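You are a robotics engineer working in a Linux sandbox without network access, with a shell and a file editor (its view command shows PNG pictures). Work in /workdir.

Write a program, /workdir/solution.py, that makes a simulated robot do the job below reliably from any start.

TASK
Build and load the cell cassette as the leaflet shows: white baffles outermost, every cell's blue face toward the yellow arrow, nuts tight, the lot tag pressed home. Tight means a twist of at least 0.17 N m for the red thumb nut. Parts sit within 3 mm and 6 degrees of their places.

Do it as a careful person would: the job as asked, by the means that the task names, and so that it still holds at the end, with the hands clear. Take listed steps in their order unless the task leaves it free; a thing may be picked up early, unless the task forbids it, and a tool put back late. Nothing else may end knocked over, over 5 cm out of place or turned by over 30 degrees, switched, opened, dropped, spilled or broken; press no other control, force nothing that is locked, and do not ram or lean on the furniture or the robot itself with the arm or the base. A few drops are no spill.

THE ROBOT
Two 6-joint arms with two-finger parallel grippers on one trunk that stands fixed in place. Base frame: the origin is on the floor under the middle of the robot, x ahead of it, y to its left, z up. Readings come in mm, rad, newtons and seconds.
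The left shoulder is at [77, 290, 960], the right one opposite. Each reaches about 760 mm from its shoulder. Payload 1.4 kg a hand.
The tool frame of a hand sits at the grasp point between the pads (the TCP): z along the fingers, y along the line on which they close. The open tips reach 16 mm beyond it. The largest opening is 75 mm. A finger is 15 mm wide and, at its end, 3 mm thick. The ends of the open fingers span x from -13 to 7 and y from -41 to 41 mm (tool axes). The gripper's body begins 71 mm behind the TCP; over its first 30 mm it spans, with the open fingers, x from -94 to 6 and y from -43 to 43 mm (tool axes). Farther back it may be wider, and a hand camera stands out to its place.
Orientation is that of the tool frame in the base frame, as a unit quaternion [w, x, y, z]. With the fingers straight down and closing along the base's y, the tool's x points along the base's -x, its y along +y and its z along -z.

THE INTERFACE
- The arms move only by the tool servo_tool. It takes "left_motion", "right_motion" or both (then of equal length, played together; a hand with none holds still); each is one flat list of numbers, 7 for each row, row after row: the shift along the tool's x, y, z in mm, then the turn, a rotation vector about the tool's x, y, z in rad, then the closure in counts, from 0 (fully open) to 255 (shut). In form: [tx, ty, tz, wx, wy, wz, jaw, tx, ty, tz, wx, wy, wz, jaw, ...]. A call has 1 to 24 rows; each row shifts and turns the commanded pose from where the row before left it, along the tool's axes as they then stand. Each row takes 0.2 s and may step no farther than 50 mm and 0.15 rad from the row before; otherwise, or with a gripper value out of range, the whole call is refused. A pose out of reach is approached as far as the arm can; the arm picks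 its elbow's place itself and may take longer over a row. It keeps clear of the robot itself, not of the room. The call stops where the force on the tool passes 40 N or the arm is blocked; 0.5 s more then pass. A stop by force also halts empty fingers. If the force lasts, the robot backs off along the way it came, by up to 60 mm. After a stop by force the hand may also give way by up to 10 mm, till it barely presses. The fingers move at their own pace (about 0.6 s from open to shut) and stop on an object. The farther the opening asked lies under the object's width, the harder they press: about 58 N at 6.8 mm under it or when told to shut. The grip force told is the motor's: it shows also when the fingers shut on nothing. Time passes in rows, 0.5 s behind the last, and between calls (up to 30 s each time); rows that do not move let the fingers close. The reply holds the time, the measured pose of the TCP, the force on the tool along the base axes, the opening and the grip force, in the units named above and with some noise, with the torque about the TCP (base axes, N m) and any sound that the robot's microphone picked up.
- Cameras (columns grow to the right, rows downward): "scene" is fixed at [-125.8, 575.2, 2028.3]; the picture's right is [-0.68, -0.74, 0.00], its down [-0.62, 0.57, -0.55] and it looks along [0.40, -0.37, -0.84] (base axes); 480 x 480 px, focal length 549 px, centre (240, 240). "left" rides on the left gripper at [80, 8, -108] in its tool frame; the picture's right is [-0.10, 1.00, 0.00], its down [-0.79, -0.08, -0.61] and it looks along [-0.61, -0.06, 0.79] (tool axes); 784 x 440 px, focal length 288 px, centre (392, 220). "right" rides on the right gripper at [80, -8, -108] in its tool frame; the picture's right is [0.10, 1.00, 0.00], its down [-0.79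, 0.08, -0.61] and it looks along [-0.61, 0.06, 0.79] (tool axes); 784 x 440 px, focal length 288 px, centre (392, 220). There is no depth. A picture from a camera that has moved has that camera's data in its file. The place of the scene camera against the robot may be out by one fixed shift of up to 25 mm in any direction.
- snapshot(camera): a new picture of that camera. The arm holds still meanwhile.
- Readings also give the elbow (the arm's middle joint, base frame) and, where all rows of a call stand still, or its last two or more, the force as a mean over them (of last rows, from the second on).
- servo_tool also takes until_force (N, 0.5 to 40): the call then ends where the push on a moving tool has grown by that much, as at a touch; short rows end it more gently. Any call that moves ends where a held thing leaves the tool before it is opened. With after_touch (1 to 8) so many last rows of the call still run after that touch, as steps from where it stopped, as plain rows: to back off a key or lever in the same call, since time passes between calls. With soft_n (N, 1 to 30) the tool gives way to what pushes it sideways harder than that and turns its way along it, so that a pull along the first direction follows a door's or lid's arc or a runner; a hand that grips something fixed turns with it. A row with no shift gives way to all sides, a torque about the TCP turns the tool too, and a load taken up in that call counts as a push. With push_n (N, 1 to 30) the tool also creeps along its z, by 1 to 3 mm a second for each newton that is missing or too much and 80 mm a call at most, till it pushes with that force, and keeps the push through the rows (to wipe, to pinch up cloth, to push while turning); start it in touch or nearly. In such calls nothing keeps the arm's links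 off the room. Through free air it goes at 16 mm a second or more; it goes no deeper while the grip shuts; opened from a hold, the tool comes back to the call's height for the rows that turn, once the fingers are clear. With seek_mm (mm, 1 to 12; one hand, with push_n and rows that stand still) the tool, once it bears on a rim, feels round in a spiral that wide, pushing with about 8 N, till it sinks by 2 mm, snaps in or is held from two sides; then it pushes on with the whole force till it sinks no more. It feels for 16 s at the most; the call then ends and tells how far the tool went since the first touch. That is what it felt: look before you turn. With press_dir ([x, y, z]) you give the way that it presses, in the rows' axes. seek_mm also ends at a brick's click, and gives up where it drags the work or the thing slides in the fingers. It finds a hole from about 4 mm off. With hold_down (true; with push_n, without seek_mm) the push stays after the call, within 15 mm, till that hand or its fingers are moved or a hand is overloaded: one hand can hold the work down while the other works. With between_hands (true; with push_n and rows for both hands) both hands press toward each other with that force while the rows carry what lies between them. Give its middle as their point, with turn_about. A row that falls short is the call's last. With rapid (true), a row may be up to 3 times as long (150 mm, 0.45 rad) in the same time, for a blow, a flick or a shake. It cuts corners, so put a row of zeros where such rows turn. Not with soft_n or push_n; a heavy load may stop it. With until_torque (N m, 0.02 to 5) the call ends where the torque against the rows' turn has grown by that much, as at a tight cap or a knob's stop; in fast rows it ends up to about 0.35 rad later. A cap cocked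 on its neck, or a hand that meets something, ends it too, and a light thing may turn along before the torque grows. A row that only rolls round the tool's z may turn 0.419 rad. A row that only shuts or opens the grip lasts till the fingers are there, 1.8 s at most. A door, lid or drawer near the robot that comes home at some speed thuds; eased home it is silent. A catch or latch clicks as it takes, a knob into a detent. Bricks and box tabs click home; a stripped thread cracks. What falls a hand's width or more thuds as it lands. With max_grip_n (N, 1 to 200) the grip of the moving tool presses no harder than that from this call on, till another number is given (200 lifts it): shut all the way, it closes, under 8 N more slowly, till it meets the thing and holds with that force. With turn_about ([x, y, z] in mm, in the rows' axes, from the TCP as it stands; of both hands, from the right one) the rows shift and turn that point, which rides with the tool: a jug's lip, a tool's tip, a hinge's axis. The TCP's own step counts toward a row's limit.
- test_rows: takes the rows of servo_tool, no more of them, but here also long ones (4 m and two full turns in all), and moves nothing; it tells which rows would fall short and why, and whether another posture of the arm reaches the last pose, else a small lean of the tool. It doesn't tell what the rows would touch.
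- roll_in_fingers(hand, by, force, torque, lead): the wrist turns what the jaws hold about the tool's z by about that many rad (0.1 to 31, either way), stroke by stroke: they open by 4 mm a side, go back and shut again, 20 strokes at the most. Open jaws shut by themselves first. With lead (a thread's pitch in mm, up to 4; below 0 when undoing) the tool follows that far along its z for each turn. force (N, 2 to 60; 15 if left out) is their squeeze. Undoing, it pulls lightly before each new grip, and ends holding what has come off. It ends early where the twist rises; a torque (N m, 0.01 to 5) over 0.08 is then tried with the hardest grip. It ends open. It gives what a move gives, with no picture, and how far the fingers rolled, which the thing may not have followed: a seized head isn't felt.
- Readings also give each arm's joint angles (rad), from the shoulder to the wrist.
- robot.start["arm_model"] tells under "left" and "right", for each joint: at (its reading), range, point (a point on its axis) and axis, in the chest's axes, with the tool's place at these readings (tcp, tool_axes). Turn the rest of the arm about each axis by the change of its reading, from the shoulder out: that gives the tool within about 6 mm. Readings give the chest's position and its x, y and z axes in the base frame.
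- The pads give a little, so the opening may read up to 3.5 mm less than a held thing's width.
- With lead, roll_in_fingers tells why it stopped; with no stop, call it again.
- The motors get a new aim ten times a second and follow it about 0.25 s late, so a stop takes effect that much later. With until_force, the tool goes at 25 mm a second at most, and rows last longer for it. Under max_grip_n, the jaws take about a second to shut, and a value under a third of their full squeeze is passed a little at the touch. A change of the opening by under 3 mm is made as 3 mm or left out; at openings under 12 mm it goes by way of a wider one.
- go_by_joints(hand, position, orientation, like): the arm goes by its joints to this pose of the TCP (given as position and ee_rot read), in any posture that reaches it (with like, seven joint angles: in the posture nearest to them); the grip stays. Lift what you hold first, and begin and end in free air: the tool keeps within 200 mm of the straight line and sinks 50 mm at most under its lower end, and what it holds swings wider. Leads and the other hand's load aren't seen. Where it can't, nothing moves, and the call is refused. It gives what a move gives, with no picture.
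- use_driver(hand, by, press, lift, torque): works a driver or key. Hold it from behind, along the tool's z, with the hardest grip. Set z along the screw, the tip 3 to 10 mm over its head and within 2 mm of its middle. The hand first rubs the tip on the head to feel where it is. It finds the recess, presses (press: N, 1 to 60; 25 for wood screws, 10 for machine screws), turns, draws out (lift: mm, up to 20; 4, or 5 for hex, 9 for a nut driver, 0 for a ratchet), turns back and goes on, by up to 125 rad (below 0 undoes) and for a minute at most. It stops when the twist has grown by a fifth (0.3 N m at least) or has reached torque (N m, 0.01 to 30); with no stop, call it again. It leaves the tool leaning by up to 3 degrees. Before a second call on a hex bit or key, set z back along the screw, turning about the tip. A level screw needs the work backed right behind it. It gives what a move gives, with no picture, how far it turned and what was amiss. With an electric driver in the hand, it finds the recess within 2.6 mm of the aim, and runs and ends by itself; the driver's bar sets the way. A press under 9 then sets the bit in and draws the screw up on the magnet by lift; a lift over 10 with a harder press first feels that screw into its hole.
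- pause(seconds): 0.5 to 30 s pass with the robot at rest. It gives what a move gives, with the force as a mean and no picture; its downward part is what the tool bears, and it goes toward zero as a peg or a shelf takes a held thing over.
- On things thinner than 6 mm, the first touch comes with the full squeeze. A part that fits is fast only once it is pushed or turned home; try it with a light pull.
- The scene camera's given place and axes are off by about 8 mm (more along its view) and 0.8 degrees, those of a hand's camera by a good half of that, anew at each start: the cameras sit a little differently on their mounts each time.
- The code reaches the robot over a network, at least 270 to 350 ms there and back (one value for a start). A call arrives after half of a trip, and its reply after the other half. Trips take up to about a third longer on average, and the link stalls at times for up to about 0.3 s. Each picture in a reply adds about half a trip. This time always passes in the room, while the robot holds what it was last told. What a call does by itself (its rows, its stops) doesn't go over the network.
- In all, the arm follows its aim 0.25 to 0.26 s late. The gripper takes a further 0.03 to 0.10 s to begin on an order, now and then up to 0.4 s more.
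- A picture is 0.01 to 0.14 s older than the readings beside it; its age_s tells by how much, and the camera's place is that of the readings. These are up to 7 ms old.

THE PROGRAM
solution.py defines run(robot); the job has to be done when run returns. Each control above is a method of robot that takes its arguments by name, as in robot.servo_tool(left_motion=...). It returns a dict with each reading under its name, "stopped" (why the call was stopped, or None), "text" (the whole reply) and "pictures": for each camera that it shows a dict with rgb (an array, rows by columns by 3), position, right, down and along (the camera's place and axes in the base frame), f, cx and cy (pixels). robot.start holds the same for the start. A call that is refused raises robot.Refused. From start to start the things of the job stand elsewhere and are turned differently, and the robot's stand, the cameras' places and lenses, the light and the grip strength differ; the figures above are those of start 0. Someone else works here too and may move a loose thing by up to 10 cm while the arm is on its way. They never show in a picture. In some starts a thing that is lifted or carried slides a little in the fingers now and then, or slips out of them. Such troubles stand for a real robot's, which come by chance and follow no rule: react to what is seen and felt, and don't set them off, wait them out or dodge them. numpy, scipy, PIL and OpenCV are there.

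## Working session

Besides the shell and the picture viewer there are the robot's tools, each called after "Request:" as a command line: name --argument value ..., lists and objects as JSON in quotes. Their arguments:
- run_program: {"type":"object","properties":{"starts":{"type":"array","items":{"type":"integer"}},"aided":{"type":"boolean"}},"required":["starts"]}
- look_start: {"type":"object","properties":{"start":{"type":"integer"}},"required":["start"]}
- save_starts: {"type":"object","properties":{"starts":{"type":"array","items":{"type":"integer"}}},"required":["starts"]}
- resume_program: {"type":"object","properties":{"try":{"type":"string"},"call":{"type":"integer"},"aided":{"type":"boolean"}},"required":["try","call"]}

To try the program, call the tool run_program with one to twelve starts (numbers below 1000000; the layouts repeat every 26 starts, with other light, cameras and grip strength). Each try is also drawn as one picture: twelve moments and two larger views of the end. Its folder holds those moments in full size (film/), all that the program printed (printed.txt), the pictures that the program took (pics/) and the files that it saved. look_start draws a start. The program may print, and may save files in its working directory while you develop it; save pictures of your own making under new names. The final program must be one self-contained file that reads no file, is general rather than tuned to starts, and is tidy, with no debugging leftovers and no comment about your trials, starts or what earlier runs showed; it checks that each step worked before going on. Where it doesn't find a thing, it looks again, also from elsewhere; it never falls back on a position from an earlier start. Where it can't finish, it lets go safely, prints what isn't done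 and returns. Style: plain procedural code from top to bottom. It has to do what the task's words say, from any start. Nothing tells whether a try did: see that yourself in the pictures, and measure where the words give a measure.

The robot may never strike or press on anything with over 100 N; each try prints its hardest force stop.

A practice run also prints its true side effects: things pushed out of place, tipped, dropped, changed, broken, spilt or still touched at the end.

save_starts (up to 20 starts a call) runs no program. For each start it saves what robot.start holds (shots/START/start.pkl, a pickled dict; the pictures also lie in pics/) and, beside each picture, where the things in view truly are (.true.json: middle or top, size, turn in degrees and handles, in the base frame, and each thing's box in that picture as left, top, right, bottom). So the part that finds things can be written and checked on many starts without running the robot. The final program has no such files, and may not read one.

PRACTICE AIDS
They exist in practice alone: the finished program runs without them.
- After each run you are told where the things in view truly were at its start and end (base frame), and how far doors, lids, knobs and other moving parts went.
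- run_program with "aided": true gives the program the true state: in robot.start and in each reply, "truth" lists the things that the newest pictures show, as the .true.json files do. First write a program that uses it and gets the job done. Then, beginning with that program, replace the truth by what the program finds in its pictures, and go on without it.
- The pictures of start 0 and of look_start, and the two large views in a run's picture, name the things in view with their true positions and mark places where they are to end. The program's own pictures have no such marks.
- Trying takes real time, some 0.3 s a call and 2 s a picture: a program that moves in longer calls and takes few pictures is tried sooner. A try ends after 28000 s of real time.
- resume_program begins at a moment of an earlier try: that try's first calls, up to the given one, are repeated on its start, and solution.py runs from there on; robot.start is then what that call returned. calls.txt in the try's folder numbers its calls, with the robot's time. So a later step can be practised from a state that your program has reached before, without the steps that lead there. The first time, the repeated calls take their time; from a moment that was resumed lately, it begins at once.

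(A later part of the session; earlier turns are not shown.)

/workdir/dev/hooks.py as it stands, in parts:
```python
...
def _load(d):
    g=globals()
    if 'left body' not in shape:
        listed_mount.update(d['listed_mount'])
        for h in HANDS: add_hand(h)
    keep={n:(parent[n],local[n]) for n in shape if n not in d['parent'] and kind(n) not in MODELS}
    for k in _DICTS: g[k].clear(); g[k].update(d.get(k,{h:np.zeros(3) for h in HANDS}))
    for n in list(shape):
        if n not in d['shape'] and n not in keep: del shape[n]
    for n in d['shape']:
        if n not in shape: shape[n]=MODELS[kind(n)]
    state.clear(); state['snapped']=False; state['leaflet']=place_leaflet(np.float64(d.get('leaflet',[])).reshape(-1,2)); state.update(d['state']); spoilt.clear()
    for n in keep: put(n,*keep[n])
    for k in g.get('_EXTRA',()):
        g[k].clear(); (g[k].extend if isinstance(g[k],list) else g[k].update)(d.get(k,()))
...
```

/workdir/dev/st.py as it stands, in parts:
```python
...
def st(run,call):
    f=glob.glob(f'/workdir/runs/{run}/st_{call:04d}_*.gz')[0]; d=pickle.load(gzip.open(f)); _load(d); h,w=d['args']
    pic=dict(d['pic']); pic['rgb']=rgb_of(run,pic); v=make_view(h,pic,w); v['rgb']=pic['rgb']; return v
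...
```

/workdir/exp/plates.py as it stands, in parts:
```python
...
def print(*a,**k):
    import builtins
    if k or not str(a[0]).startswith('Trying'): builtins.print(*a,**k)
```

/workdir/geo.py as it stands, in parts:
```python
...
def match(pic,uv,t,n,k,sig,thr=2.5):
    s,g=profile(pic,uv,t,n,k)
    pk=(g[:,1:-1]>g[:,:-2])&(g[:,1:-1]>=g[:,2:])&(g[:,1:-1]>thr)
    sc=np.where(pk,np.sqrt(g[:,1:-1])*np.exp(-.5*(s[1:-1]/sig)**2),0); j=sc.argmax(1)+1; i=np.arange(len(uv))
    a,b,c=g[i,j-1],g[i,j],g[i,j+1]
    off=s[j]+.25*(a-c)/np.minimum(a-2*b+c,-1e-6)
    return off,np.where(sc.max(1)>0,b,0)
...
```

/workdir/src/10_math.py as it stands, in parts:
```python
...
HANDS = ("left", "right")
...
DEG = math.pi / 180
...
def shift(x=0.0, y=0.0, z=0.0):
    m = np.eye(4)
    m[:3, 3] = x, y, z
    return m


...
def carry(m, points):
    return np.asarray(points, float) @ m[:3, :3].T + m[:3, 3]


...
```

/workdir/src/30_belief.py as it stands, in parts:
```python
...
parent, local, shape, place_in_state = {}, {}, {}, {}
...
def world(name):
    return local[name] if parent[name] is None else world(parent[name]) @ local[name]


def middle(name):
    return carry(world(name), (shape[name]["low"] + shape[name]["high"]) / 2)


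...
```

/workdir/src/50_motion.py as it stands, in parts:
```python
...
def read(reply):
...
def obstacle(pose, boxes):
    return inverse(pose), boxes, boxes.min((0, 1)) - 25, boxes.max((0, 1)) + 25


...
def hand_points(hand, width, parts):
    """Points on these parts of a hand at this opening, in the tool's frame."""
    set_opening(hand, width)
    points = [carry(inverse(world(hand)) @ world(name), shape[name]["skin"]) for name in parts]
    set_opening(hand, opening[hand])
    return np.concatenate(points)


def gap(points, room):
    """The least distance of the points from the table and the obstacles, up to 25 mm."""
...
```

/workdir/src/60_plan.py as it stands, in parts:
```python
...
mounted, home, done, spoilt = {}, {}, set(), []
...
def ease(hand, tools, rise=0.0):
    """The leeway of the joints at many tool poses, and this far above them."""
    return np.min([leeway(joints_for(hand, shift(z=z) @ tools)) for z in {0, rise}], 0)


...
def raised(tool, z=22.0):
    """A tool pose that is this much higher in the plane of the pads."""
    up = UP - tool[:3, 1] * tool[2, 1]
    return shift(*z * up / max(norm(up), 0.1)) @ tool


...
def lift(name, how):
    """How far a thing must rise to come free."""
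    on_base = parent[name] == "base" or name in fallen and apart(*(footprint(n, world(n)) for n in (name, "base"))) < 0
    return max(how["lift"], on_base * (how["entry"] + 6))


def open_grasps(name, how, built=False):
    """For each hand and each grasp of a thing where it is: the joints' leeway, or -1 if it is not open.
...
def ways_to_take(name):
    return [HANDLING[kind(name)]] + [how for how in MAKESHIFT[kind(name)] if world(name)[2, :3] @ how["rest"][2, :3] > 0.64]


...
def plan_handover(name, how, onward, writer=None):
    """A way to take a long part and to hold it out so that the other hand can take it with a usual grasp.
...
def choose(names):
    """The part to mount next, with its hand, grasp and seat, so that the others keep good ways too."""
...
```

View /workdir/v/a.png

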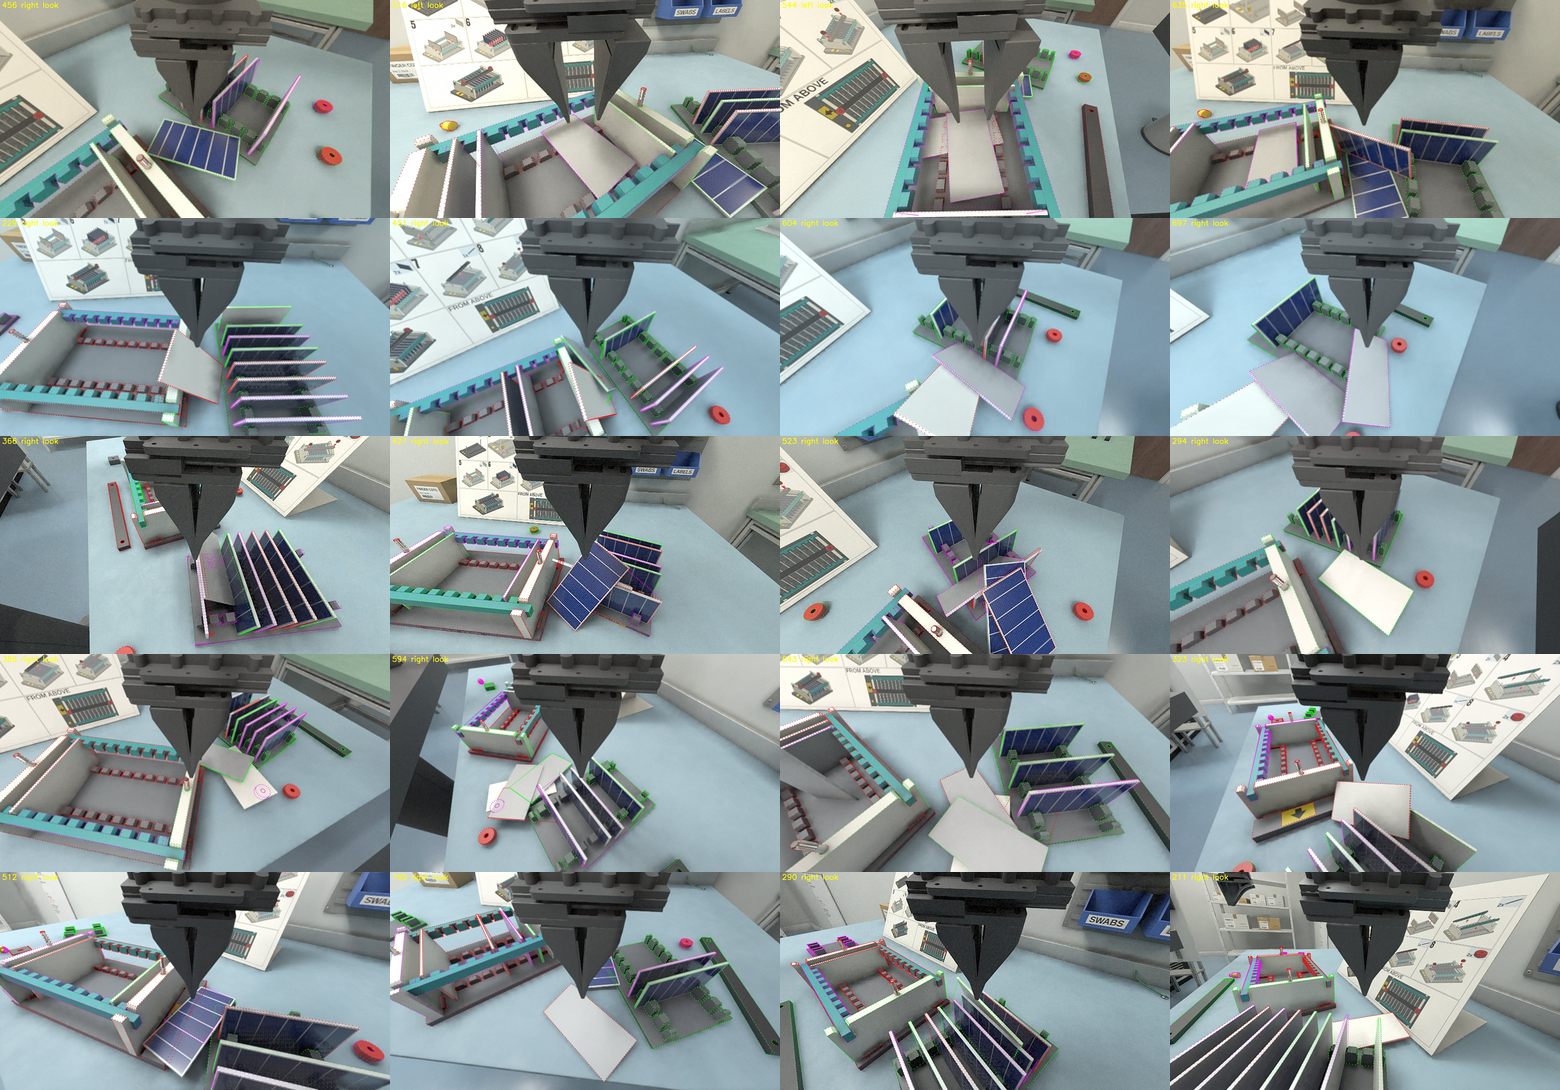

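```bash
cd /workdir && cat > dev/cases.py <<'EOF'
exec(open('/workdir/dev/st.py').read())
import re
def cases(pattern='033_*',first_only=False):
    """(run, call, name) at each FOUND; loads the checkpoint after it"""
    for d in sorted(glob.glob('/workdir/runs/'+pattern)):
        for l in open(d+'/log.txt'):
            m=re.match(r'(\d+) \S+ FOUND (.*?) \[',l)
            if m and glob.glob(f'{d}/cp_{int(m[1]):04d}_*.pkl'): yield os.path.basename(d),int(m[1]),m[2]
def load_case(run,call):
    _load(pickle.load(open(glob.glob(f'/workdir/runs/{run}/cp_{call:04d}_*.pkl')[0],'rb')))
    for n in [n for n in done if n in mounted and mounted[n][0,3]>900]: done.discard(n); del mounted[n]
EOF
cat > /tmp/t2.py <<'EOF'
exec(open('/workdir/dev/cases.py').read())
want={(f'033_start{a}',b) for a,bs in {78:(456,516,635),79:(229,451,604,697),82:(366,427,523),84:(294,386,594,643),88:(323,512,765),103:(290,),101:(211,410),85:(43,),87:(43,)}.items() for b in bs}
for run,call,name in cases():
    if (run,call) not in want: continue
    load_case(run,call); o=[]
    for how in ways_to_take(name):
        tools=world(name)@how['grasps']
        reach=sum(int((ease(h,tools,lift(name,how))>.02).sum()) for h in HANDS); op=sum(int((s>0).sum()) for s in open_grasps(name,how).values())
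        o.append(f"w{how['width']} {reach}/{op}"+(' H' if op and plan_handover(name,how,False) else ''))
    print(run[9:],call,name,middle(name).round(),'tilt',round(math.acos(abs(world(name)[2,0]))/DEG),'long',round(math.asin(abs(world(name)[2,1]))/DEG),o,'choose',bool(choose([name])),flush=True)
EOF
export OMP_NUM_THREADS=1; time python /tmp/t2.py
```

```text
101 211 baffle 1 [ 639. -176.  753.] tilt 4 long 1 ['w3 11/0', 'w64 30/0'] choose False
101 410 cell 4 [ 479. -207.  795.] tilt 70 long 1 ['w3 64/0'] choose False
103 290 baffle 2 [ 530. -159.  795.] tilt 74 long 3 ['w3 28/3'] choose True
78 456 cell 6 [ 463. -123.  750.] tilt 2 long 1 ['w3 10/0', 'w64 51/0'] choose False
78 516 cell 4 [489.  25. 762.] tilt 1 long 0 ['w3 10/0', 'w64 112/0'] choose False
78 635 cell 5 [ 484. -117.  784.] tilt 83 long 11 ['w3 65/35'] choose True
79 229 baffle 1 [ 446. -184.  798.] tilt 56 long 55 ['w3 0/0'] choose False
79 451 cell 3 [ 490. -175.  769.] tilt 81 long 7 ['w3 43/2'] choose False
79 604 cell 1 [ 411. -211.  766.] tilt 33 long 0 ['w3 109/0', 'w64 57/0'] choose False
79 697 cell 7 [ 352. -284.  758.] tilt 30 long 0 ['w3 16/0', 'w64 45/0'] choose False
82 366 cell 3 [ 451. -137.  779.] tilt 81 long 2 ['w3 53/0'] choose False
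82 427 cell 7 [463. -94. 797.] tilt 56 long 49 ['w3 2/0'] choose False
82 523 cell 6 [ 493. -105.  791.] tilt 46 long 0 ['w3 139/4', 'w64 4/0'] choose True
84 294 baffle 2 [ 333. -220.  751.] tilt 9 long 4 ['w3 9/0', 'w64 87/0'] choose False
84 386 cell 2 [ 304. -111.  783.] tilt 86 long 1 ['w3 144/0'] choose False
84 594 cell 4 [ 414. -325.  813.] tilt 12 long 1 ['w3 0/0', 'w64 108/104 H'] choose False
84 643 cell 5 [ 381. -200.  750.] tilt 7 long 5 ['w3 0/0', 'w64 58/5 H'] choose False
85 43 end plate 2 [503. 269. 756.] tilt 19 long 0 ['w12 88/0', 'w66 51/0'] choose False
87 43 end plate 2 [597. 324. 746.] tilt 0 long 0 ['w12 13/0', 'w66 37/0'] choose False
88 323 baffle 1 [ 525. -132.  791.] tilt 47 long 22 ['w3 23/0', 'w64 112/0'] choose False
88 512 cell 7 [ 512. -104.  743.] tilt 13 long 13 ['w3 62/0', 'w64 35/0'] choose False
88 765 cell 5 [ 357. -106.  751.] tilt 18 long 0 ['w3 8/0', 'w64 167/0'] choose False
real	0m26.500s
user	0m24.136s
sys	0m2.226s
```

```bash
cd /workdir && sed -n 1,143p src/10_math.py | grep -A14 -E "^def (tool_at|on_table|heading|spread|frame|leeway)\(" | head -90; cat > /tmp/t3.py <<'EOF'
exec(open('/workdir/dev/cases.py').read())
from collections import Counter
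for run,call,name in [('033_start78',516,'cell 4'),('033_start78',456,'cell 6'),('033_start101',211,'baffle 1'),('033_start88',323,'baffle 1'),('033_start79',604,'cell 1')]:
    load_case(run,call); how=ways_to_take(name)[-1]; tools=world(name)@how['grasps']; res=[]
    for hand in HANDS:
        f=hand_points(hand,75,[hand+p for p in(" finger a"," finger b"," heel a"," heel b")]); o=hand_points(hand,75,[hand+" carriage",hand+" body",hand+" camera"])
        for k in np.flatnonzero(ease(hand,tools,lift(name,how))>.02):
            bad={}
            for n in [None]+[n for n in shape if n.split()[0] not in HANDS]:
                room=[obstacle(world(n),shape[n]['boxes'])] if n else []
                for tag,pts,need in(('f',f,1.8),('b',o,7)):
                    g=min(gap(carry(shift(z=0)@p,pts),room) for p in (tools[k],raised(tools[k],11),raised(tools[k])@shift(z=-30)))
                    if g<=need and (n is None or g<gap(carry(tools[k],pts),[])-1e-6): bad[f'{tag}:{n}']=round(g,1)
            res.append(bad)
    res.sort(key=len); print(run,call,res[:3])
EOF
export OMP_NUM_THREADS=1; python /tmp/t3.py | sed 's/np.float64//g'
```

```text
def frame(rot, at):
    m = np.eye(4)
    m[:3, :3], m[:3, 3] = rot, at
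    return m


def shift(x=0.0, y=0.0, z=0.0):
    m = np.eye(4)
    m[:3, 3] = x, y, z
    return m


def turn(axis, angle):
    i, j = (axis + 1) % 3, (axis + 2) % 3
    m = np.eye(4)
--
def on_table(x, y, yaw):
    return shift(x, y, TABLE) @ turn(Z, yaw)


def inverse(m):
    return frame(m[:3, :3].T, -m[:3, :3].T @ m[:3, 3])


def carry(m, points):
    return np.asarray(points, float) @ m[:3, :3].T + m[:3, 3]


def twist(v):
    """The pose that shifts by v[:3] and turns by the rotation vector v[3:]."""
    return frame(cv2.Rodrigues(np.array(v[3:], float))[0], v[:3])
--
def heading(m):
    return math.atan2(m[1, 0], m[0, 0])


def wrap(angle):
    return (angle + math.pi) % (2 * math.pi) - math.pi


def norm(v, axis=-1):
    return np.linalg.norm(v, axis=axis)


def spread(mm, degrees):
    """Standard deviations of a twist, from one or three shifts and one or three turns."""
    return np.r_[np.broadcast_to(mm, 3), np.broadcast_to(degrees, 3) * DEG]


DOWN = turn(Y, math.pi)


def tool_at(x, y, z, azimuth=0.0, lean=0.0):
    """A tool pose whose fingers lean from straight down toward the azimuth, away from the camera."""
    return shift(x, y, z) @ turn(Z, azimuth) @ turn(Y, -lean) @ DOWN


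# ---------------------------------------------------------------- kinematics

UPPER_ARM, FOREARM, FOREARM_BEND = 264.0, math.hypot(245, 60), math.atan2(60, 245)
LOWEST = np.array([-2.0, -1.3, 0.42, -1.38, 0.2, -1.92])
HIGHEST = np.array([2.4, 1.9, 2.8, 1.40, 2.94, 1.92])


def forward(hand, q):
    """The pose of the TCP as the robot reckons it from the six joints."""
    s = SIDE[hand]
--
def leeway(q):
    """How far the joints stay inside their working range; the last 100 mm before the arm is straight count as 1 rad."""
    bend = q[..., 2] - FOREARM_BEND
    return np.minimum(np.minimum(q - LOWEST, HIGHEST - q).min(-1), 0.645 * bend * abs(bend) - 0.07)
033_start78 516 [{'f:baffle 2': (0.0)}, {'f:baffle 2': (0.0)}, {'f:baffle 2': (0.0)}]
033_start78 456 [{'f:cell 4': (0.0), 'f:cell 5': (0.0)}, {'f:cell 4': (0.0), 'f:cell 5': (0.0)}, {'f:rack': (0.3), 'f:cell 4': (0.0)}]
033_start101 211 [{'f:baffle 2': (0.0)}, {'b:cell 2': (0.0), 'b:cell 4': (0.0), 'f:baffle 2': (0.0)}, {'b:cell 2': (5.0), 'b:cell 4': (0.7), 'f:baffle 2': (0.0)}]
033_start88 323 [{'f:cell 5': (0.0), 'f:cell 7': (0.2)}, {'f:cell 5': (0.0), 'f:cell 7': (0.0)}, {'f:cell 5': (0.0), 'f:cell 7': (0.0)}]
033_start79 604 [{'f:rack': (0.0)}, {'f:rack': (0.0)}, {'f:rack': (0.0), 'f:cell 7': (0.0)}]
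```

```bash
cd /workdir; ls; wc -l src/*; du -sh runs; ls runs | wc -l; cat build.py; cat dev/hooks.py
```

```text
build.py
crop.py
dev
ds.sh
exp
fitgeo.py
geo.py
kin.py
kin0.py
lg.sh
mdl.py
mont.py
pics
ps.sh
runs
shots
sol_032_dev.txt
solution.py
src
src_032
start0
top.py
v
z.py
   143 src/10_math.py
   139 src/20_shapes.py
   203 src/30_belief.py
   280 src/40_vision.py
   237 src/45_find.py
   143 src/47_fallen.py
   274 src/50_motion.py
   116 src/55_survey.py
   416 src/60_plan.py
   436 src/70_skills.py
   338 src/75_arrange.py
   210 src/80_job.py
  2935 total
2.5G	runs
135
"""build.py [exp.py] [state file to embed for resume_program]"""
import glob,sys,gzip,base64,pickle
src=''.join(open(f).read() for f in sorted(glob.glob('src/*.py')))
src+=open('dev/hooks.py').read()
for a in sys.argv[1:]:
    if a.endswith('.py'): src+='\n'+open(a).read()
    else:
        raw=(gzip.open if a.endswith('.gz') else open)(a,'rb').read(); n=int(a.split('/')[-1].split('_')[1])
        src+=f'\nimport base64,zlib\n_load(pickle.loads(zlib.decompress(base64.b64decode({base64.b64encode(__import__("zlib").compress(raw))!r})))); _calls[0]={n}\n'
        src+='wake=survey=lambda robot: None\n'
src+='''
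_run=run
def run(robot):
    import traceback
    try: _run(_R(robot))
    except Exception: print(traceback.format_exc()[-60:]); note(traceback.format_exc())
'''
compile(src,'solution.py','exec'); open('solution.py','w').write(src)


# DEV
import pickle, time, os
_t0=time.time(); _last=[0]; CAP=3500; STEPCAP=700
_log=open('log.txt','w'); _n=[0]; _calls=[0]
np.set_printoptions(precision=2,suppress=True,linewidth=200)
def note(*a):
    print(_calls[0],state.get('reply',{}).get('time_s'),*[round(float(x),2) if isinstance(x,(float,np.floating)) else x for x in a],file=_log,flush=True)
_EXTRA=('mounted','astray','done','home','fallen')
_DICTS=('parent','local','place_in_state','arm_error','joints','seen_from','table_colour','listed_mount','listed_shift','aim','meant','taut','droop','closure','opening','held')
def _dump():
    g=globals(); d={k:dict(g[k]) for k in _DICTS}; d['shape']=list(shape)
    d['state']={k:(v if k!='reply' else {a:b for a,b in v.items() if a not in('pictures','arm_model')}) for k,v in state.items() if k not in('view','truth')}
    for k in _EXTRA: d[k]=g[k]
    return d
def _load(d):
    g=globals()
    if 'left body' not in shape:
        listed_mount.update(d['listed_mount'])
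        for h in HANDS: add_hand(h)
    keep={n:(parent[n],local[n]) for n in shape if n not in d['parent'] and kind(n) not in MODELS}
    for k in _DICTS: g[k].clear(); g[k].update(d.get(k,{h:np.zeros(3) for h in HANDS}))
    for n in list(shape):
        if n not in d['shape'] and n not in keep: del shape[n]
    for n in d['shape']:
        if n not in shape: shape[n]=MODELS[kind(n)]
    state.clear(); state['snapped']=False; state['leaflet']=place_leaflet(np.float64(d.get('leaflet',[])).reshape(-1,2)); state.update(d['state']); spoilt.clear()
    for n in keep: put(n,*keep[n])
    for k in g.get('_EXTRA',()):
        g[k].clear(); (g[k].extend if isinstance(g[k],list) else g[k].update)(d.get(k,()))
def checkpoint(label):
    note('CHECKPOINT',label,'wall',int(time.time()-_t0),'cpu',int(time.process_time())); _last[0]=state['reply']['time_s']; pickle.dump(_dump(),open(f'cp_{_calls[0]:04d}_{label.replace(" ","")}.pkl','wb'))
_mv=make_view
def make_view(hand,pic,width):
    import gzip
    d=_dump(); d['pic']={k:v for k,v in pic.items() if k!='rgb'}; d['args']=(hand,width)
    if _calls[0] not in _n:
        with gzip.open(f'st_{_calls[0]:04d}_{hand}.gz','wb',1) as f: pickle.dump(d,f)
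    _n.append(_calls[0])
    v=_mv(hand,pic,width); v['rgb']=pic['rgb']; v['call']=_calls[0]; return v
_TN={'cell':'solar','baffle':'baffle','end plate':'end plate','comb':'comb','bar':'bar','nut':'nut','tag':'tag'}
def _truth():
    T=state.get('truth') or []
    if isinstance(T,dict): T=T.get('things') or sum([v if isinstance(v,list) else [] for v in T.values()],[])
    b=[t for t in T if t['name']=='cassette base']
    if b: state['tb']=b[0]
    if 'tb' not in state or 'base' not in shape: return
    b=state['tb']; B=on_table(*b['centre'][:2],b['yaw']*DEG)@shift(13)
    for n in shape:
        if kind(n) in _TN and (parent[n] in HANDS or parent[n]=='base' and n not in done):
            me=carry(inverse(world('base')),middle(n)); c=[(carry(inverse(B),t['centre']),t) for t in T if _TN[kind(n)] in t['name']]
            if c:
                p,t=min(c,key=lambda c:norm(c[0]-me))
                if norm(p[:2])<200 and norm(p-me)<40: note('   TRUE',n,p.round(1),'err',(me-p).round(1),'tilt',t.get('tilt'))
def trace(view,label=''):
    try: _truth()
    except Exception as e: note('truth?',repr(e))
    im=cv2.resize(view['rgb'],None,fx=2,fy=2,interpolation=cv2.INTER_CUBIC); im=(255*(im/max(1,np.percentile(view['rgb'],99.5))).clip(0,1)**.7).astype(np.uint8)
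    for i,n in enumerate(n for n in shape if n.split()[0] not in HANDS):
        uv=project(view,carry(inverse(world(view['hand']+' eye'))@world(n),visible(view,n)['at']))
        for u,v in uv: cv2.circle(im,(int(((u+.5)*2-.5)*16),int(((v+.5)*2-.5)*16)),14,[(255,0,0),(0,255,0),(255,0,255)][i%3],-1,cv2.LINE_AA,4)
    im=im[::-1,::-1,::-1].copy(); cv2.putText(im,f"{view['call']} {view['hand']} {label}",(8,30),0,1,(0,255,255),2)
    cv2.imwrite(f"ov_{view['call']:04d}.jpg",im,[cv2.IMWRITE_JPEG_QUALITY,85])
class _R:
    def __init__(s,r): s.r=r; s.start=r.start; s.Refused=r.Refused
    def __getattr__(s,k):
        def f(**kw):
            o=getattr(s.r,k)(**kw); _calls[0]+=1
            if o.get('time_s',0)>min(CAP,_last[0]+STEPCAP): raise SystemError('dev cap')
            if o.get('truth'): state['truth']=o['truth']
            extra=[l for l in o['text'].split('\n') if 'reach' in l or l and not l.startswith(('left','right','chest','time_s','truth','stops so far'))]
            if extra and k!='snapshot': note('TEXT',k,' | '.join(extra)[:400])
            return o
        return f
```

```bash
cd /workdir; cat src/10_math.py src/20_shapes.py src/30_belief.py
```

```text
"""Builds and loads the cell cassette.

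Every part has a small model made of convex solids. The hand cameras fit these models to the edges
and colours in their pictures, and one Kalman filter keeps the poses of the parts together with the
errors of the arms and of the camera mounts. Lengths are in mm, angles in rad unless they say
otherwise, and a pose is a 4 x 4 matrix.
"""
import contextlib
import itertools
import math

import cv2
import numpy as np
from scipy.optimize import linear_sum_assignment
from scipy.spatial import ConvexHull
from scipy.spatial.transform import Rotation

HANDS = ("left", "right")
SIDE = {"left": 1, "right": -1}
OTHER = {"left": "right", "right": "left"}
TABLE = 740.0
DEG = math.pi / 180
X, Y, Z = 0, 1, 2
rng = np.random.default_rng(0)


# ---------------------------------------------------------------- poses

def frame(rot, at):
    m = np.eye(4)
    m[:3, :3], m[:3, 3] = rot, at
    return m


def shift(x=0.0, y=0.0, z=0.0):
    m = np.eye(4)
    m[:3, 3] = x, y, z
    return m


def turn(axis, angle):
    i, j = (axis + 1) % 3, (axis + 2) % 3
    m = np.eye(4)
    m[i, i] = m[j, j] = math.cos(angle)
    m[j, i] = math.sin(angle)
    m[i, j] = -m[j, i]
    return m


def on_table(x, y, yaw):
    return shift(x, y, TABLE) @ turn(Z, yaw)


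def inverse(m):
    return frame(m[:3, :3].T, -m[:3, :3].T @ m[:3, 3])


def carry(m, points):
    return np.asarray(points, float) @ m[:3, :3].T + m[:3, 3]


def twist(v):
    """The pose that shifts by v[:3] and turns by the rotation vector v[3:]."""
    return frame(cv2.Rodrigues(np.array(v[3:], float))[0], v[:3])


def untwist(m):
    return np.r_[m[:3, 3], Rotation.from_matrix(m[:3, :3]).as_rotvec()]


def adjoint(m):
    """Carries a small twist from the frame m into the frame in which m is given."""
    a = np.zeros((6, 6))
    a[:3, :3] = a[3:, 3:] = m[:3, :3]
    a[:3, 3:] = np.cross(m[:3, 3], m[:3, :3].T).T
    return a


def heading(m):
    return math.atan2(m[1, 0], m[0, 0])


def wrap(angle):
    return (angle + math.pi) % (2 * math.pi) - math.pi


def norm(v, axis=-1):
    return np.linalg.norm(v, axis=axis)


def spread(mm, degrees):
    """Standard deviations of a twist, from one or three shifts and one or three turns."""
    return np.r_[np.broadcast_to(mm, 3), np.broadcast_to(degrees, 3) * DEG]


DOWN = turn(Y, math.pi)


def tool_at(x, y, z, azimuth=0.0, lean=0.0):
    """A tool pose whose fingers lean from straight down toward the azimuth, away from the camera."""
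    return shift(x, y, z) @ turn(Z, azimuth) @ turn(Y, -lean) @ DOWN


# ---------------------------------------------------------------- kinematics

UPPER_ARM, FOREARM, FOREARM_BEND = 264.0, math.hypot(245, 60), math.atan2(60, 245)
LOWEST = np.array([-2.0, -1.3, 0.42, -1.38, 0.2, -1.92])
HIGHEST = np.array([2.4, 1.9, 2.8, 1.40, 2.94, 1.92])


def forward(hand, q):
    """The pose of the TCP as the robot reckons it from the six joints."""
    s = SIDE[hand]
    return (shift(60, 300 * s, 960) @ turn(Z, -s * q[0]) @ shift(20) @ turn(Y, q[1]) @ shift(z=UPPER_ARM)
            @ turn(Y, q[2] - math.pi / 2) @ shift(245, 0, 60) @ turn(Y, q[3] - math.pi / 2) @ shift(z=-74)
            @ turn(X, s * (q[4] - math.pi / 2)) @ turn(Z, s * q[5]) @ DOWN @ shift(44, 0, 166.3))


def backward(hand, tool):
    """The joints for one or many poses of the TCP. Beyond reach the elbow comes out below its straight angle."""
    s = SIDE[hand]
    tx, tz = np.moveaxis(tool[..., :3, 0], -1, 0), np.moveaxis(tool[..., :3, 2], -1, 0)
    wx, wy, wz = np.moveaxis(tool[..., :3, :] @ (-44, 0, -166.3, 1) - (60, 300 * s, 960), -1, 0)
    azimuth = np.arctan2(wy, wx)
    ca, sa = np.cos(azimuth), np.sin(azimuth)
    side = np.arcsin(np.clip(ca * tz[1] - sa * tz[0], -1, 1))
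    pitch = np.arctan2(ca * tz[0] + sa * tz[1], -tz[2])
    cp, sp = np.cos(pitch), np.sin(pitch)
    out, up = np.hypot(wx, wy) - 74 * sp - 20, wz + 74 * cp
    cosine = (out ** 2 + up ** 2 - UPPER_ARM ** 2 - FOREARM ** 2) / (2 * UPPER_ARM * FOREARM)
    bend = np.arccos(np.clip(cosine, -1, 1))
    shoulder = np.arctan2(out, up) - np.arctan2(FOREARM * np.sin(bend), UPPER_ARM + FOREARM * np.cos(bend))
    elbow = bend + FOREARM_BEND - np.sqrt(2 * np.maximum(0, cosine - 1))
    level = np.array([-cp * ca, -cp * sa, -sp])
    roll = np.arctan2((tx * np.cross(tz, level, axis=0)).sum(0), (tx * level).sum(0))
    return np.stack([-s * azimuth, shoulder, elbow, math.pi - pitch - shoulder - elbow,
                     math.pi / 2 + s * side, -s * roll], -1)


def leeway(q):
    """How far the joints stay inside their working range; the last 100 mm before the arm is straight count as 1 rad."""
    bend = q[..., 2] - FOREARM_BEND
    return np.minimum(np.minimum(q - LOWEST, HIGHEST - q).min(-1), 0.645 * bend * abs(bend) - 0.07)


# ---------------------------------------------------------------- models

COLOURS = ("dark", "white", "teal", "red", "yellow", "blue", "table", "grey")


def box(x0, x1, y0, y1, z0, z1):
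    return list(itertools.product((x0, x1), (y0, y1), (z0, z1)))


def slab(x, y, z0, z1):
    return box(-x, x, -y, y, z0, z1)


def tooth(x0, x1, y0, y1, z0, z1, cut0, cut1, rise):
    """A box whose top edges at both x ends are chamfered."""
    return box(x0, x1, y0, y1, z0, z1 - rise) + [(x, y, z1) for x in (x0 + cut0, x1 - cut1) for y in (y0, y1)]


def across(points):
    return [(y, x, z) for x, y, z in points]


def circle(x, y, z, radius, n=24):
    return [(x + radius * math.cos(a), y + radius * math.sin(a), z) for a in np.arange(n) * 2 * math.pi / n]


def rod(x, radius, z0, z1, n=24):
    return circle(x, 0, z0, radius, n) + circle(x, 0, z1, radius, n)


def teeth(y0, y1, z0, z1, end=100.0, bevel=3):
    """A row of teeth that leaves nine slots."""
    return [tooth(max(22 * k + 2.5, -end), min(22 * k + 19.5, end), y0, y1, z0, z1,
                  3 if k > -5 else bevel, 3 if k < 4 else bevel, 4) for k in range(-5, 5)]


def inside(planes, points, margin=1e-6):
    return (points @ planes[:, :3].T + planes[:, 3] < margin).all(1)


def skin(points, gap):
    """Points all over the surface of a convex solid, about a gap apart."""
    hull = ConvexHull(np.array(points, float))
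    found = []
    for a, b, c in hull.points[hull.simplices]:
        n = math.ceil(max(norm(a - b), norm(b - c), norm(c - a)) / gap * 2)
        i, j = np.tril_indices(n + 1)
        found.append(a + np.outer(i / n, b - a) + np.outer(j / n, c - b))
    found = np.concatenate([hull.points] + found)
    return found[np.unique((found / gap).round(), axis=0, return_index=True)[1]]


def model(solids, marks=(), step=4.0, sharp=0.85):
    """Prepares a model from convex solids and drawn outlines, each given as (points, colour).

    A colour may be a dict by face normal. The edges are sampled; each sample has a probe inside
    both of its faces, where the picture should show that face's colour.
    """
    hulls = [ConvexHull(np.array(points, float)) for points, _ in solids]
    planes = [np.unique(hull.equations.round(7), axis=0) for hull in hulls]
    lines = []
    for hull, (_, colour) in zip(hulls, solids):
        for i, j in np.ndindex(hull.neighbors.shape):
            other = hull.neighbors[i, j]
            normals = hull.equations[[i, other], :3]
            if other > i and normals[0] @ normals[1] < 0.99999:
                a, b = hull.points[np.delete(hull.simplices[i], j)]
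                inward = np.cross(normals, b - a) / norm(b - a)
                inward *= -np.sign((inward * normals[::-1]).sum(1))[:, None]
                paint = [colour.get(tuple(n.round().astype(int))) if isinstance(colour, dict) else colour
                         for n in normals]
                inward *= np.minimum(((hull.points - a) @ inward.T).max(0) / 2, 7)[:, None]
                lines.append((a, b, normals, inward, paint, False))
    for points, colour in marks:
        points = np.array(points, float)
        for a, b in zip(points, np.roll(points, -1, 0)):
            inward = 2 * np.cross((0, 0, 1), b - a) / norm(b - a)
            lines.append((a, b, np.eye(3)[[2, 2]], np.array([inward, inward]), [colour, None], True))
    rows = []
    for a, b, normals, inward, paint, drawn in lines:
        n = max(1, round(norm(b - a) / step))
        paint = [COLOURS.index(c) if c else -1 for c in paint]
        rows += [(a + (b - a) * (k + 0.5) / n, (b - a) / n, normals, inward, paint, drawn) for k in range(n)]
    at, along, normals, inward, paint, drawn = (np.array(column) for column in zip(*rows))
    ring = [at + 0.2 * (math.cos(a) * normals[:, 0] + math.sin(a) * inward[:, 0] / norm(inward[:, :1]))
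            for a in np.arange(24) * math.pi / 12 + 0.01]
    buried = sum(np.any([inside(p, r) for p in planes], 0).astype(int) for r in ring)
    smooth = ~drawn & ((normals[:, 0] * normals[:, 1]).sum(1) > sharp)
    keep = drawn | (buried < 12) | (~smooth & (buried > 12) & (buried < 23))
    probes = at[:, None] + inward
    covered = np.any([inside(p, (probes + 0.2 * normals).reshape(-1, 3)) for p in planes], 0)
    paint[covered.reshape(-1, 2)] = -1
    boxes = np.array([(hull.min_bound, hull.max_bound) for hull in hulls])
    return {"at": at[keep], "along": along[keep], "normals": normals[keep], "probes": probes[keep],
            "paint": paint[keep], "smooth": smooth[keep], "planes": planes, "boxes": boxes,
            "low": boxes.min((0, 1)), "high": boxes.max((0, 1)), "solids": [hull.points for hull in hulls],
            "skin": np.concatenate([skin(hull.points, 2.5 * step) for hull in hulls])}


def base_model():
    solids = [(box(-156, 130, -84, 84, 0, 10), "dark"), (box(-156, -126, -84, 84, 10, 16), "dark")]
    for k in (-1, 1):
        solids += [(t, None) for t in teeth(35 * k, 45 * k, 10, 20)]
        solids.append((rod(STUD * k, 3, 10, STUD_TOP - 0.9, 16), None))
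        for x in (-STUD, STUD):
            solids.append((tooth(x + 6.5, x + 11.5, 48 * k, 72 * k, 10, 16, 2.5, 0, 3), None))
            solids.append((tooth(x - 11.5, x - 6.5, 48 * k, 72 * k, 10, 16, 0, 2.5, 3), None))
    label = [(-154, -5, 16.1), (-128, -5, 16.1), (-128, 45.4, 16.1), (-154, 45.4, 16.1)]
    return model(solids, [(label, "yellow"), (circle(*TAG_HOLE, 16.1, 4.4, 12), None)])


def finger_model(k):
    """A finger whose pad lies in the plane y = 0 and whose back is on the side k."""
    tip = [(7.3, 3, 14.5), (7.3, 0, 14.8), (-3.9, 3, 14.7), (-3.9, 0, 15), (-16.7, 0, 0.3), (-16.7, 3, 0.3)]
    knuckle = [(7.4, 7.7, -12.6), (7.4, 0, -12.6), (-28.4, 0.8, -12.6)]
    root = [(7.6, 25.2, -54.9), (7.3, 25.4, -65.9), (7.3, 0, -65.9), (-57, 25.2, -66.6), (-67, 3.3, -55), (-67, 3.3, -66)]
    return model([(np.array(solid) * (1, k, 1), "dark") for solid in (tip + knuckle, knuckle + root)], step=2, sharp=-2)


STUD, STUD_TOP, PITCH, TAG_HOLE = 114.0, 101.0, 22.0, (-141.3, -55.3)
UP, FRONT, BACK = (0, 0, 1), (-1, 0, 0), (1, 0, 0)
MODELS = {
    "base": base_model(),
    "rack": model([(slab(104, 70, 0, 8), "dark")] + [(t, None) for k in (-1, 1) for t in teeth(40 * k, 50 * k, 8, 30, bevel=0)]),
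    "stand": model([(slab(45, 60, 0, 8), "dark")] + [(box(x + 6.5 * i, x + 12.5 * i, 28 * k, 52 * k, 8, 23.5), "dark")
                                                     for x, i, k in itertools.product((-27, 27), (-1, 1), (-1, 1))]),
    "block": model([(slab(18, 18, 0, 16), "dark")], [(circle(0, 0, 16.1, 4.9, 12), None)], step=3),
    "end plate": model([(solid, {UP: "white", FRONT: "grey", BACK: "grey"}) for solid in (
        slab(6, 84, 0, 44), across(tooth(-65, 65, -6, 6, 44, 66, 2, 2, 3)), across(tooth(76, 84, -6, 6, 44, 66, 2, 0, 3)),
        across(tooth(-84, -76, -6, 6, 44, 66, 0, 2, 3)))], [(circle(0, 0, 66.1, 3.8, 12), None)], step=3),
    "comb": model([(solid, "teal") for solid in [box(-124, 124, -8.9, 0.6, 0, 14)] + teeth(0.6, 9, 0, 14, 101.5)], step=3),
    "cell": model([(slab(1.5, 64, 0, 64), {UP: "white", FRONT: "blue", BACK: "grey"})], step=3),
    "baffle": model([(slab(1.5, 64, 0, 64), {UP: "white", FRONT: "grey", BACK: "grey"})], step=3),
    "bar": model([(slab(128, 11, 0, 10), "dark")], [(circle(k * STUD, 0, 10.1, 3.8, 12), None) for k in (-1, 1)]),
    "nut": model([(rod(0, 12.5, 5, 14), "red"), (rod(0, 6.5, 0, 5, 16), None)], [(circle(0, 0, 14.1, 3.7, 12), None)], step=3),
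    "tag": model([(rod(0, 8.4, 0.3, 13.7), "yellow"), (rod(0, 3.8, -9, 0.3, 16) + circle(0, 0, -10, 3, 16), "yellow")], step=2),
}


# ---------------------------------------------------------------- what is known, and how well

parent, local, shape, place_in_state = {}, {}, {}, {}
arm_error = {hand: np.zeros(15) for hand in HANDS}
joints, seen_from, table_colour, listed_mount, listed_shift = {}, {}, {}, {}, {}
state = {"cov": np.zeros((0, 0)), "leaflet": [], "snapped": False}
ARM_SPREAD = np.r_[np.full(6, 3.5 * DEG), np.full(3, 2 * DEG), spread(40, 0.5)]
ARM_MISFIT = spread(1.0, 0.2)


def joint_error(q, e):
    """By how much the links stand off the joint readings q, through offsets and sag."""
    upper, fore = np.sin(q[..., 1:2]) - 0.5, np.sin(q[..., 1:2] + q[..., 2:3] - FOREARM_BEND) - 0.9
    return e[:6] + upper * (0, e[6], 0, 0, 0, 0) + fore * (0, e[7], e[8], 0, 0, 0)


def trunk_error(e):
    return shift(60, 0, 960) @ twist(e[9:]) @ shift(-60, 0, -960)


def true_tool(hand, q, error=None):
    """Where the TCP truly is at these joint readings."""
    e = arm_error[hand] if error is None else error
    return trunk_error(e) @ forward(hand, q + joint_error(q, e))


def joints_for(hand, tool):
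    """The joint readings at which the TCP is truly at this pose, or at each of many."""
    e = arm_error[hand]
    q = links = backward(hand, inverse(trunk_error(e)) @ tool @ inverse(local[hand]))
    for _ in range(3):
        q = links - joint_error(q, e)
    return q


def set_joints(hand, q):
    joints[hand] = q
    local[hand + " arm"] = true_tool(hand, q)


def world(name):
    return local[name] if parent[name] is None else world(parent[name]) @ local[name]


def middle(name):
    return carry(world(name), (shape[name]["low"] + shape[name]["high"]) / 2)


def lineage(name):
    return [] if name is None else [name] + lineage(parent[name])


def root(name):
    return lineage(name)[-1]


def family(name):
    """The things that are modelled and ride on this one, itself included."""
    return [n for n in shape if name in lineage(n)]


def put(name, holder, pose, sigma=0.0, about=None):
    """Sets a thing's pose in its holder's frame and forgets what was known of it."""
    if name not in place_in_state:
        size, n = (15 if name.endswith(" arm") else 6), len(state["cov"])
        place_in_state[name] = slice(n, n + size)
        state["cov"] = np.pad(state["cov"], (0, size))
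    parent[name], local[name] = holder, pose
    state["cov"][place_in_state[name], :] = state["cov"][:, place_in_state[name]] = 0
    loosen(name, sigma, about)


def loosen(name, sigma, about=None):
    """Adds uncertainty to a thing, along its own axes or those of a frame given in the world."""
    part = place_in_state[name]
    added = np.eye(part.stop - part.start) * np.square(sigma)
    if about is not None:
        a = adjoint(inverse(world(name)) @ about)
        added = a @ added @ a.T
    state["cov"][part, part] += added


def loosen_on_table(name, mm, degrees):
    loosen(name, spread((mm, mm, 0.1), (0.03, 0.03, degrees)), shift(*world(name)[:3, 3]))


def remember():
    return dict(local), dict(arm_error), state["cov"].copy()


def restore(memory):
    local.update(memory[0])
    arm_error.update(memory[1])
    state["cov"] = memory[2].copy()


def nudge(step):
    for name, part in place_in_state.items():
        if name.endswith(" arm"):
            hand = name.split()[0]
            arm_error[hand] = arm_error[hand] + step[part]
            set_joints(hand, joints[hand])
        elif step[part].any():
            local[name] = local[name] @ twist(step[part])


def arm_jacobian(hand):
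    back = inverse(local[hand + " arm"])
    columns = []
    for e in np.eye(15) * 1e-5:
        d = back @ true_tool(hand, joints[hand], arm_error[hand] + e)
        columns.append(np.r_[d[:3, 3], d[2, 1], d[0, 2], d[1, 0]] / 1e-5)
    return np.array(columns).T


def arm_jacobians():
    return {hand + " arm": arm_jacobian(hand) for hand in HANDS}


def sensitivity(name, eye, arms):
    """How each number of the state moves a thing against a camera, as a twist in the thing's frame."""
    a, back = np.zeros((6, len(state["cov"]))), inverse(world(name))
    for sign, leaf in ((1, name), (-1, eye)):
        for node in lineage(leaf):
            block = sign * adjoint(back @ world(node))
            a[:, place_in_state[node]] += block @ arms[node] if node in arms else block
    return a


def tie(name, eye, arms):
    """Lets a thing's place on the table share the doubt about the camera that it was read from."""
    level, part = adjoint(inverse(world(name)) @ shift(*world(name)[:3, 3])), place_in_state[name]
    f = np.eye(len(state["cov"]))
    f[part] -= level @ np.diag([1, 1, 0, 0, 0, 1]) @ np.linalg.inv(level) @ sensitivity(name, eye, arms)
    state["cov"] = f @ state["cov"] @ f.T


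def set_opening(hand, width):
    for k, name in ((1, " finger a"), (-1, " finger b")):
        local[hand + name] = shift(y=k * SIDE[hand] * width / 2)


def kind(name):
    return name.rstrip(" 0123456789")


def add(name, holder, pose, sigma=0.0, body=None):
    shape[name] = body or MODELS[kind(name)]
    put(name, holder, pose, sigma)


def relabel(name, symmetry):
    """Gives a thing another pose in which it looks the same."""
    part, change = place_in_state[name], adjoint(inverse(symmetry))
    local[name] = local[name] @ symmetry
    state["cov"][part, :] = change @ state["cov"][part, :]
    state["cov"][:, part] = state["cov"][:, part] @ change.T


def usual_joints(hand):
    return backward(hand, tool_at(400, 220 * SIDE[hand], 860))


def doubt_arm(hand, share):
    """An arm's errors may turn the tool by degrees, but they shift the TCP only a little."""
    put(hand + " arm", None, np.eye(4), share * ARM_SPREAD)
    set_joints(hand, usual_joints(hand))
    part = place_in_state[hand + " arm"]
    cov, slope = state["cov"][part, part], arm_jacobian(hand)[:3]
    cov -= cov @ slope.T @ np.linalg.solve(slope @ cov @ slope.T + (7 * share) ** 2 * np.eye(3), slope @ cov)


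def recentre():
    """Shifts and turns all that is known so that both TCPs are about where the robot reads them."""
    believed = np.array([true_tool(hand, usual_joints(hand))[:3, 3] for hand in HANDS])
    dx, dy, _ = believed[0] - believed[1]
    move = shift(400) @ turn(Z, math.atan2(dx, dy)) @ shift(*-believed.mean(0)[:2])
    for hand in HANDS:
        e = arm_error[hand]
        arm_error[hand] = np.r_[e[:9], untwist(shift(-60, 0, -960) @ move @ trunk_error(e) @ shift(60, 0, 960))]
        doubt_arm(hand, 0.4)
    for name in shape:
        if parent[name] is None:
            put(name, None, move @ local[name])
            loosen_on_table(name, 8, 2)


def add_hand(hand):
    s = SIDE[hand]
    doubt_arm(hand, 1.0)
    put(hand, hand + " arm", np.eye(4))
    put(hand + " eye", hand, listed_mount[hand], spread((5, 5, 7), 0.6))
    add(hand + " finger a", hand, np.eye(4), body=finger_model(s))
    add(hand + " finger b", hand, np.eye(4), body=finger_model(-s))
    for finger, k in ((" a", s), (" b", -s)):
        heel = [(x, y * k, z) for x, z, thick in ((-44, -27, 12), (-94, -52, 22), (-94, -66, 22), (-50, -66, 22)) for y in (0, thick)]
        add(hand + " heel" + finger, hand + " finger" + finger, np.eye(4), body=model([(heel, None)], step=2))
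    add(hand + " carriage", hand + " finger a", np.eye(4), body=model([(box(-50, 10, -37 * s, 23 * s, -77, -66), None)]))
    add(hand + " body", hand, np.eye(4), body=model([(box(-94, 9, -43, 43, -240, -73), None),
                                                     (box(9, 62, 2 * s, 14 * s, -132, -120), None)], step=5))
    add(hand + " camera", hand + " eye", np.eye(4), body=model([(slab(14, 14, -26, -2), None)]))
```

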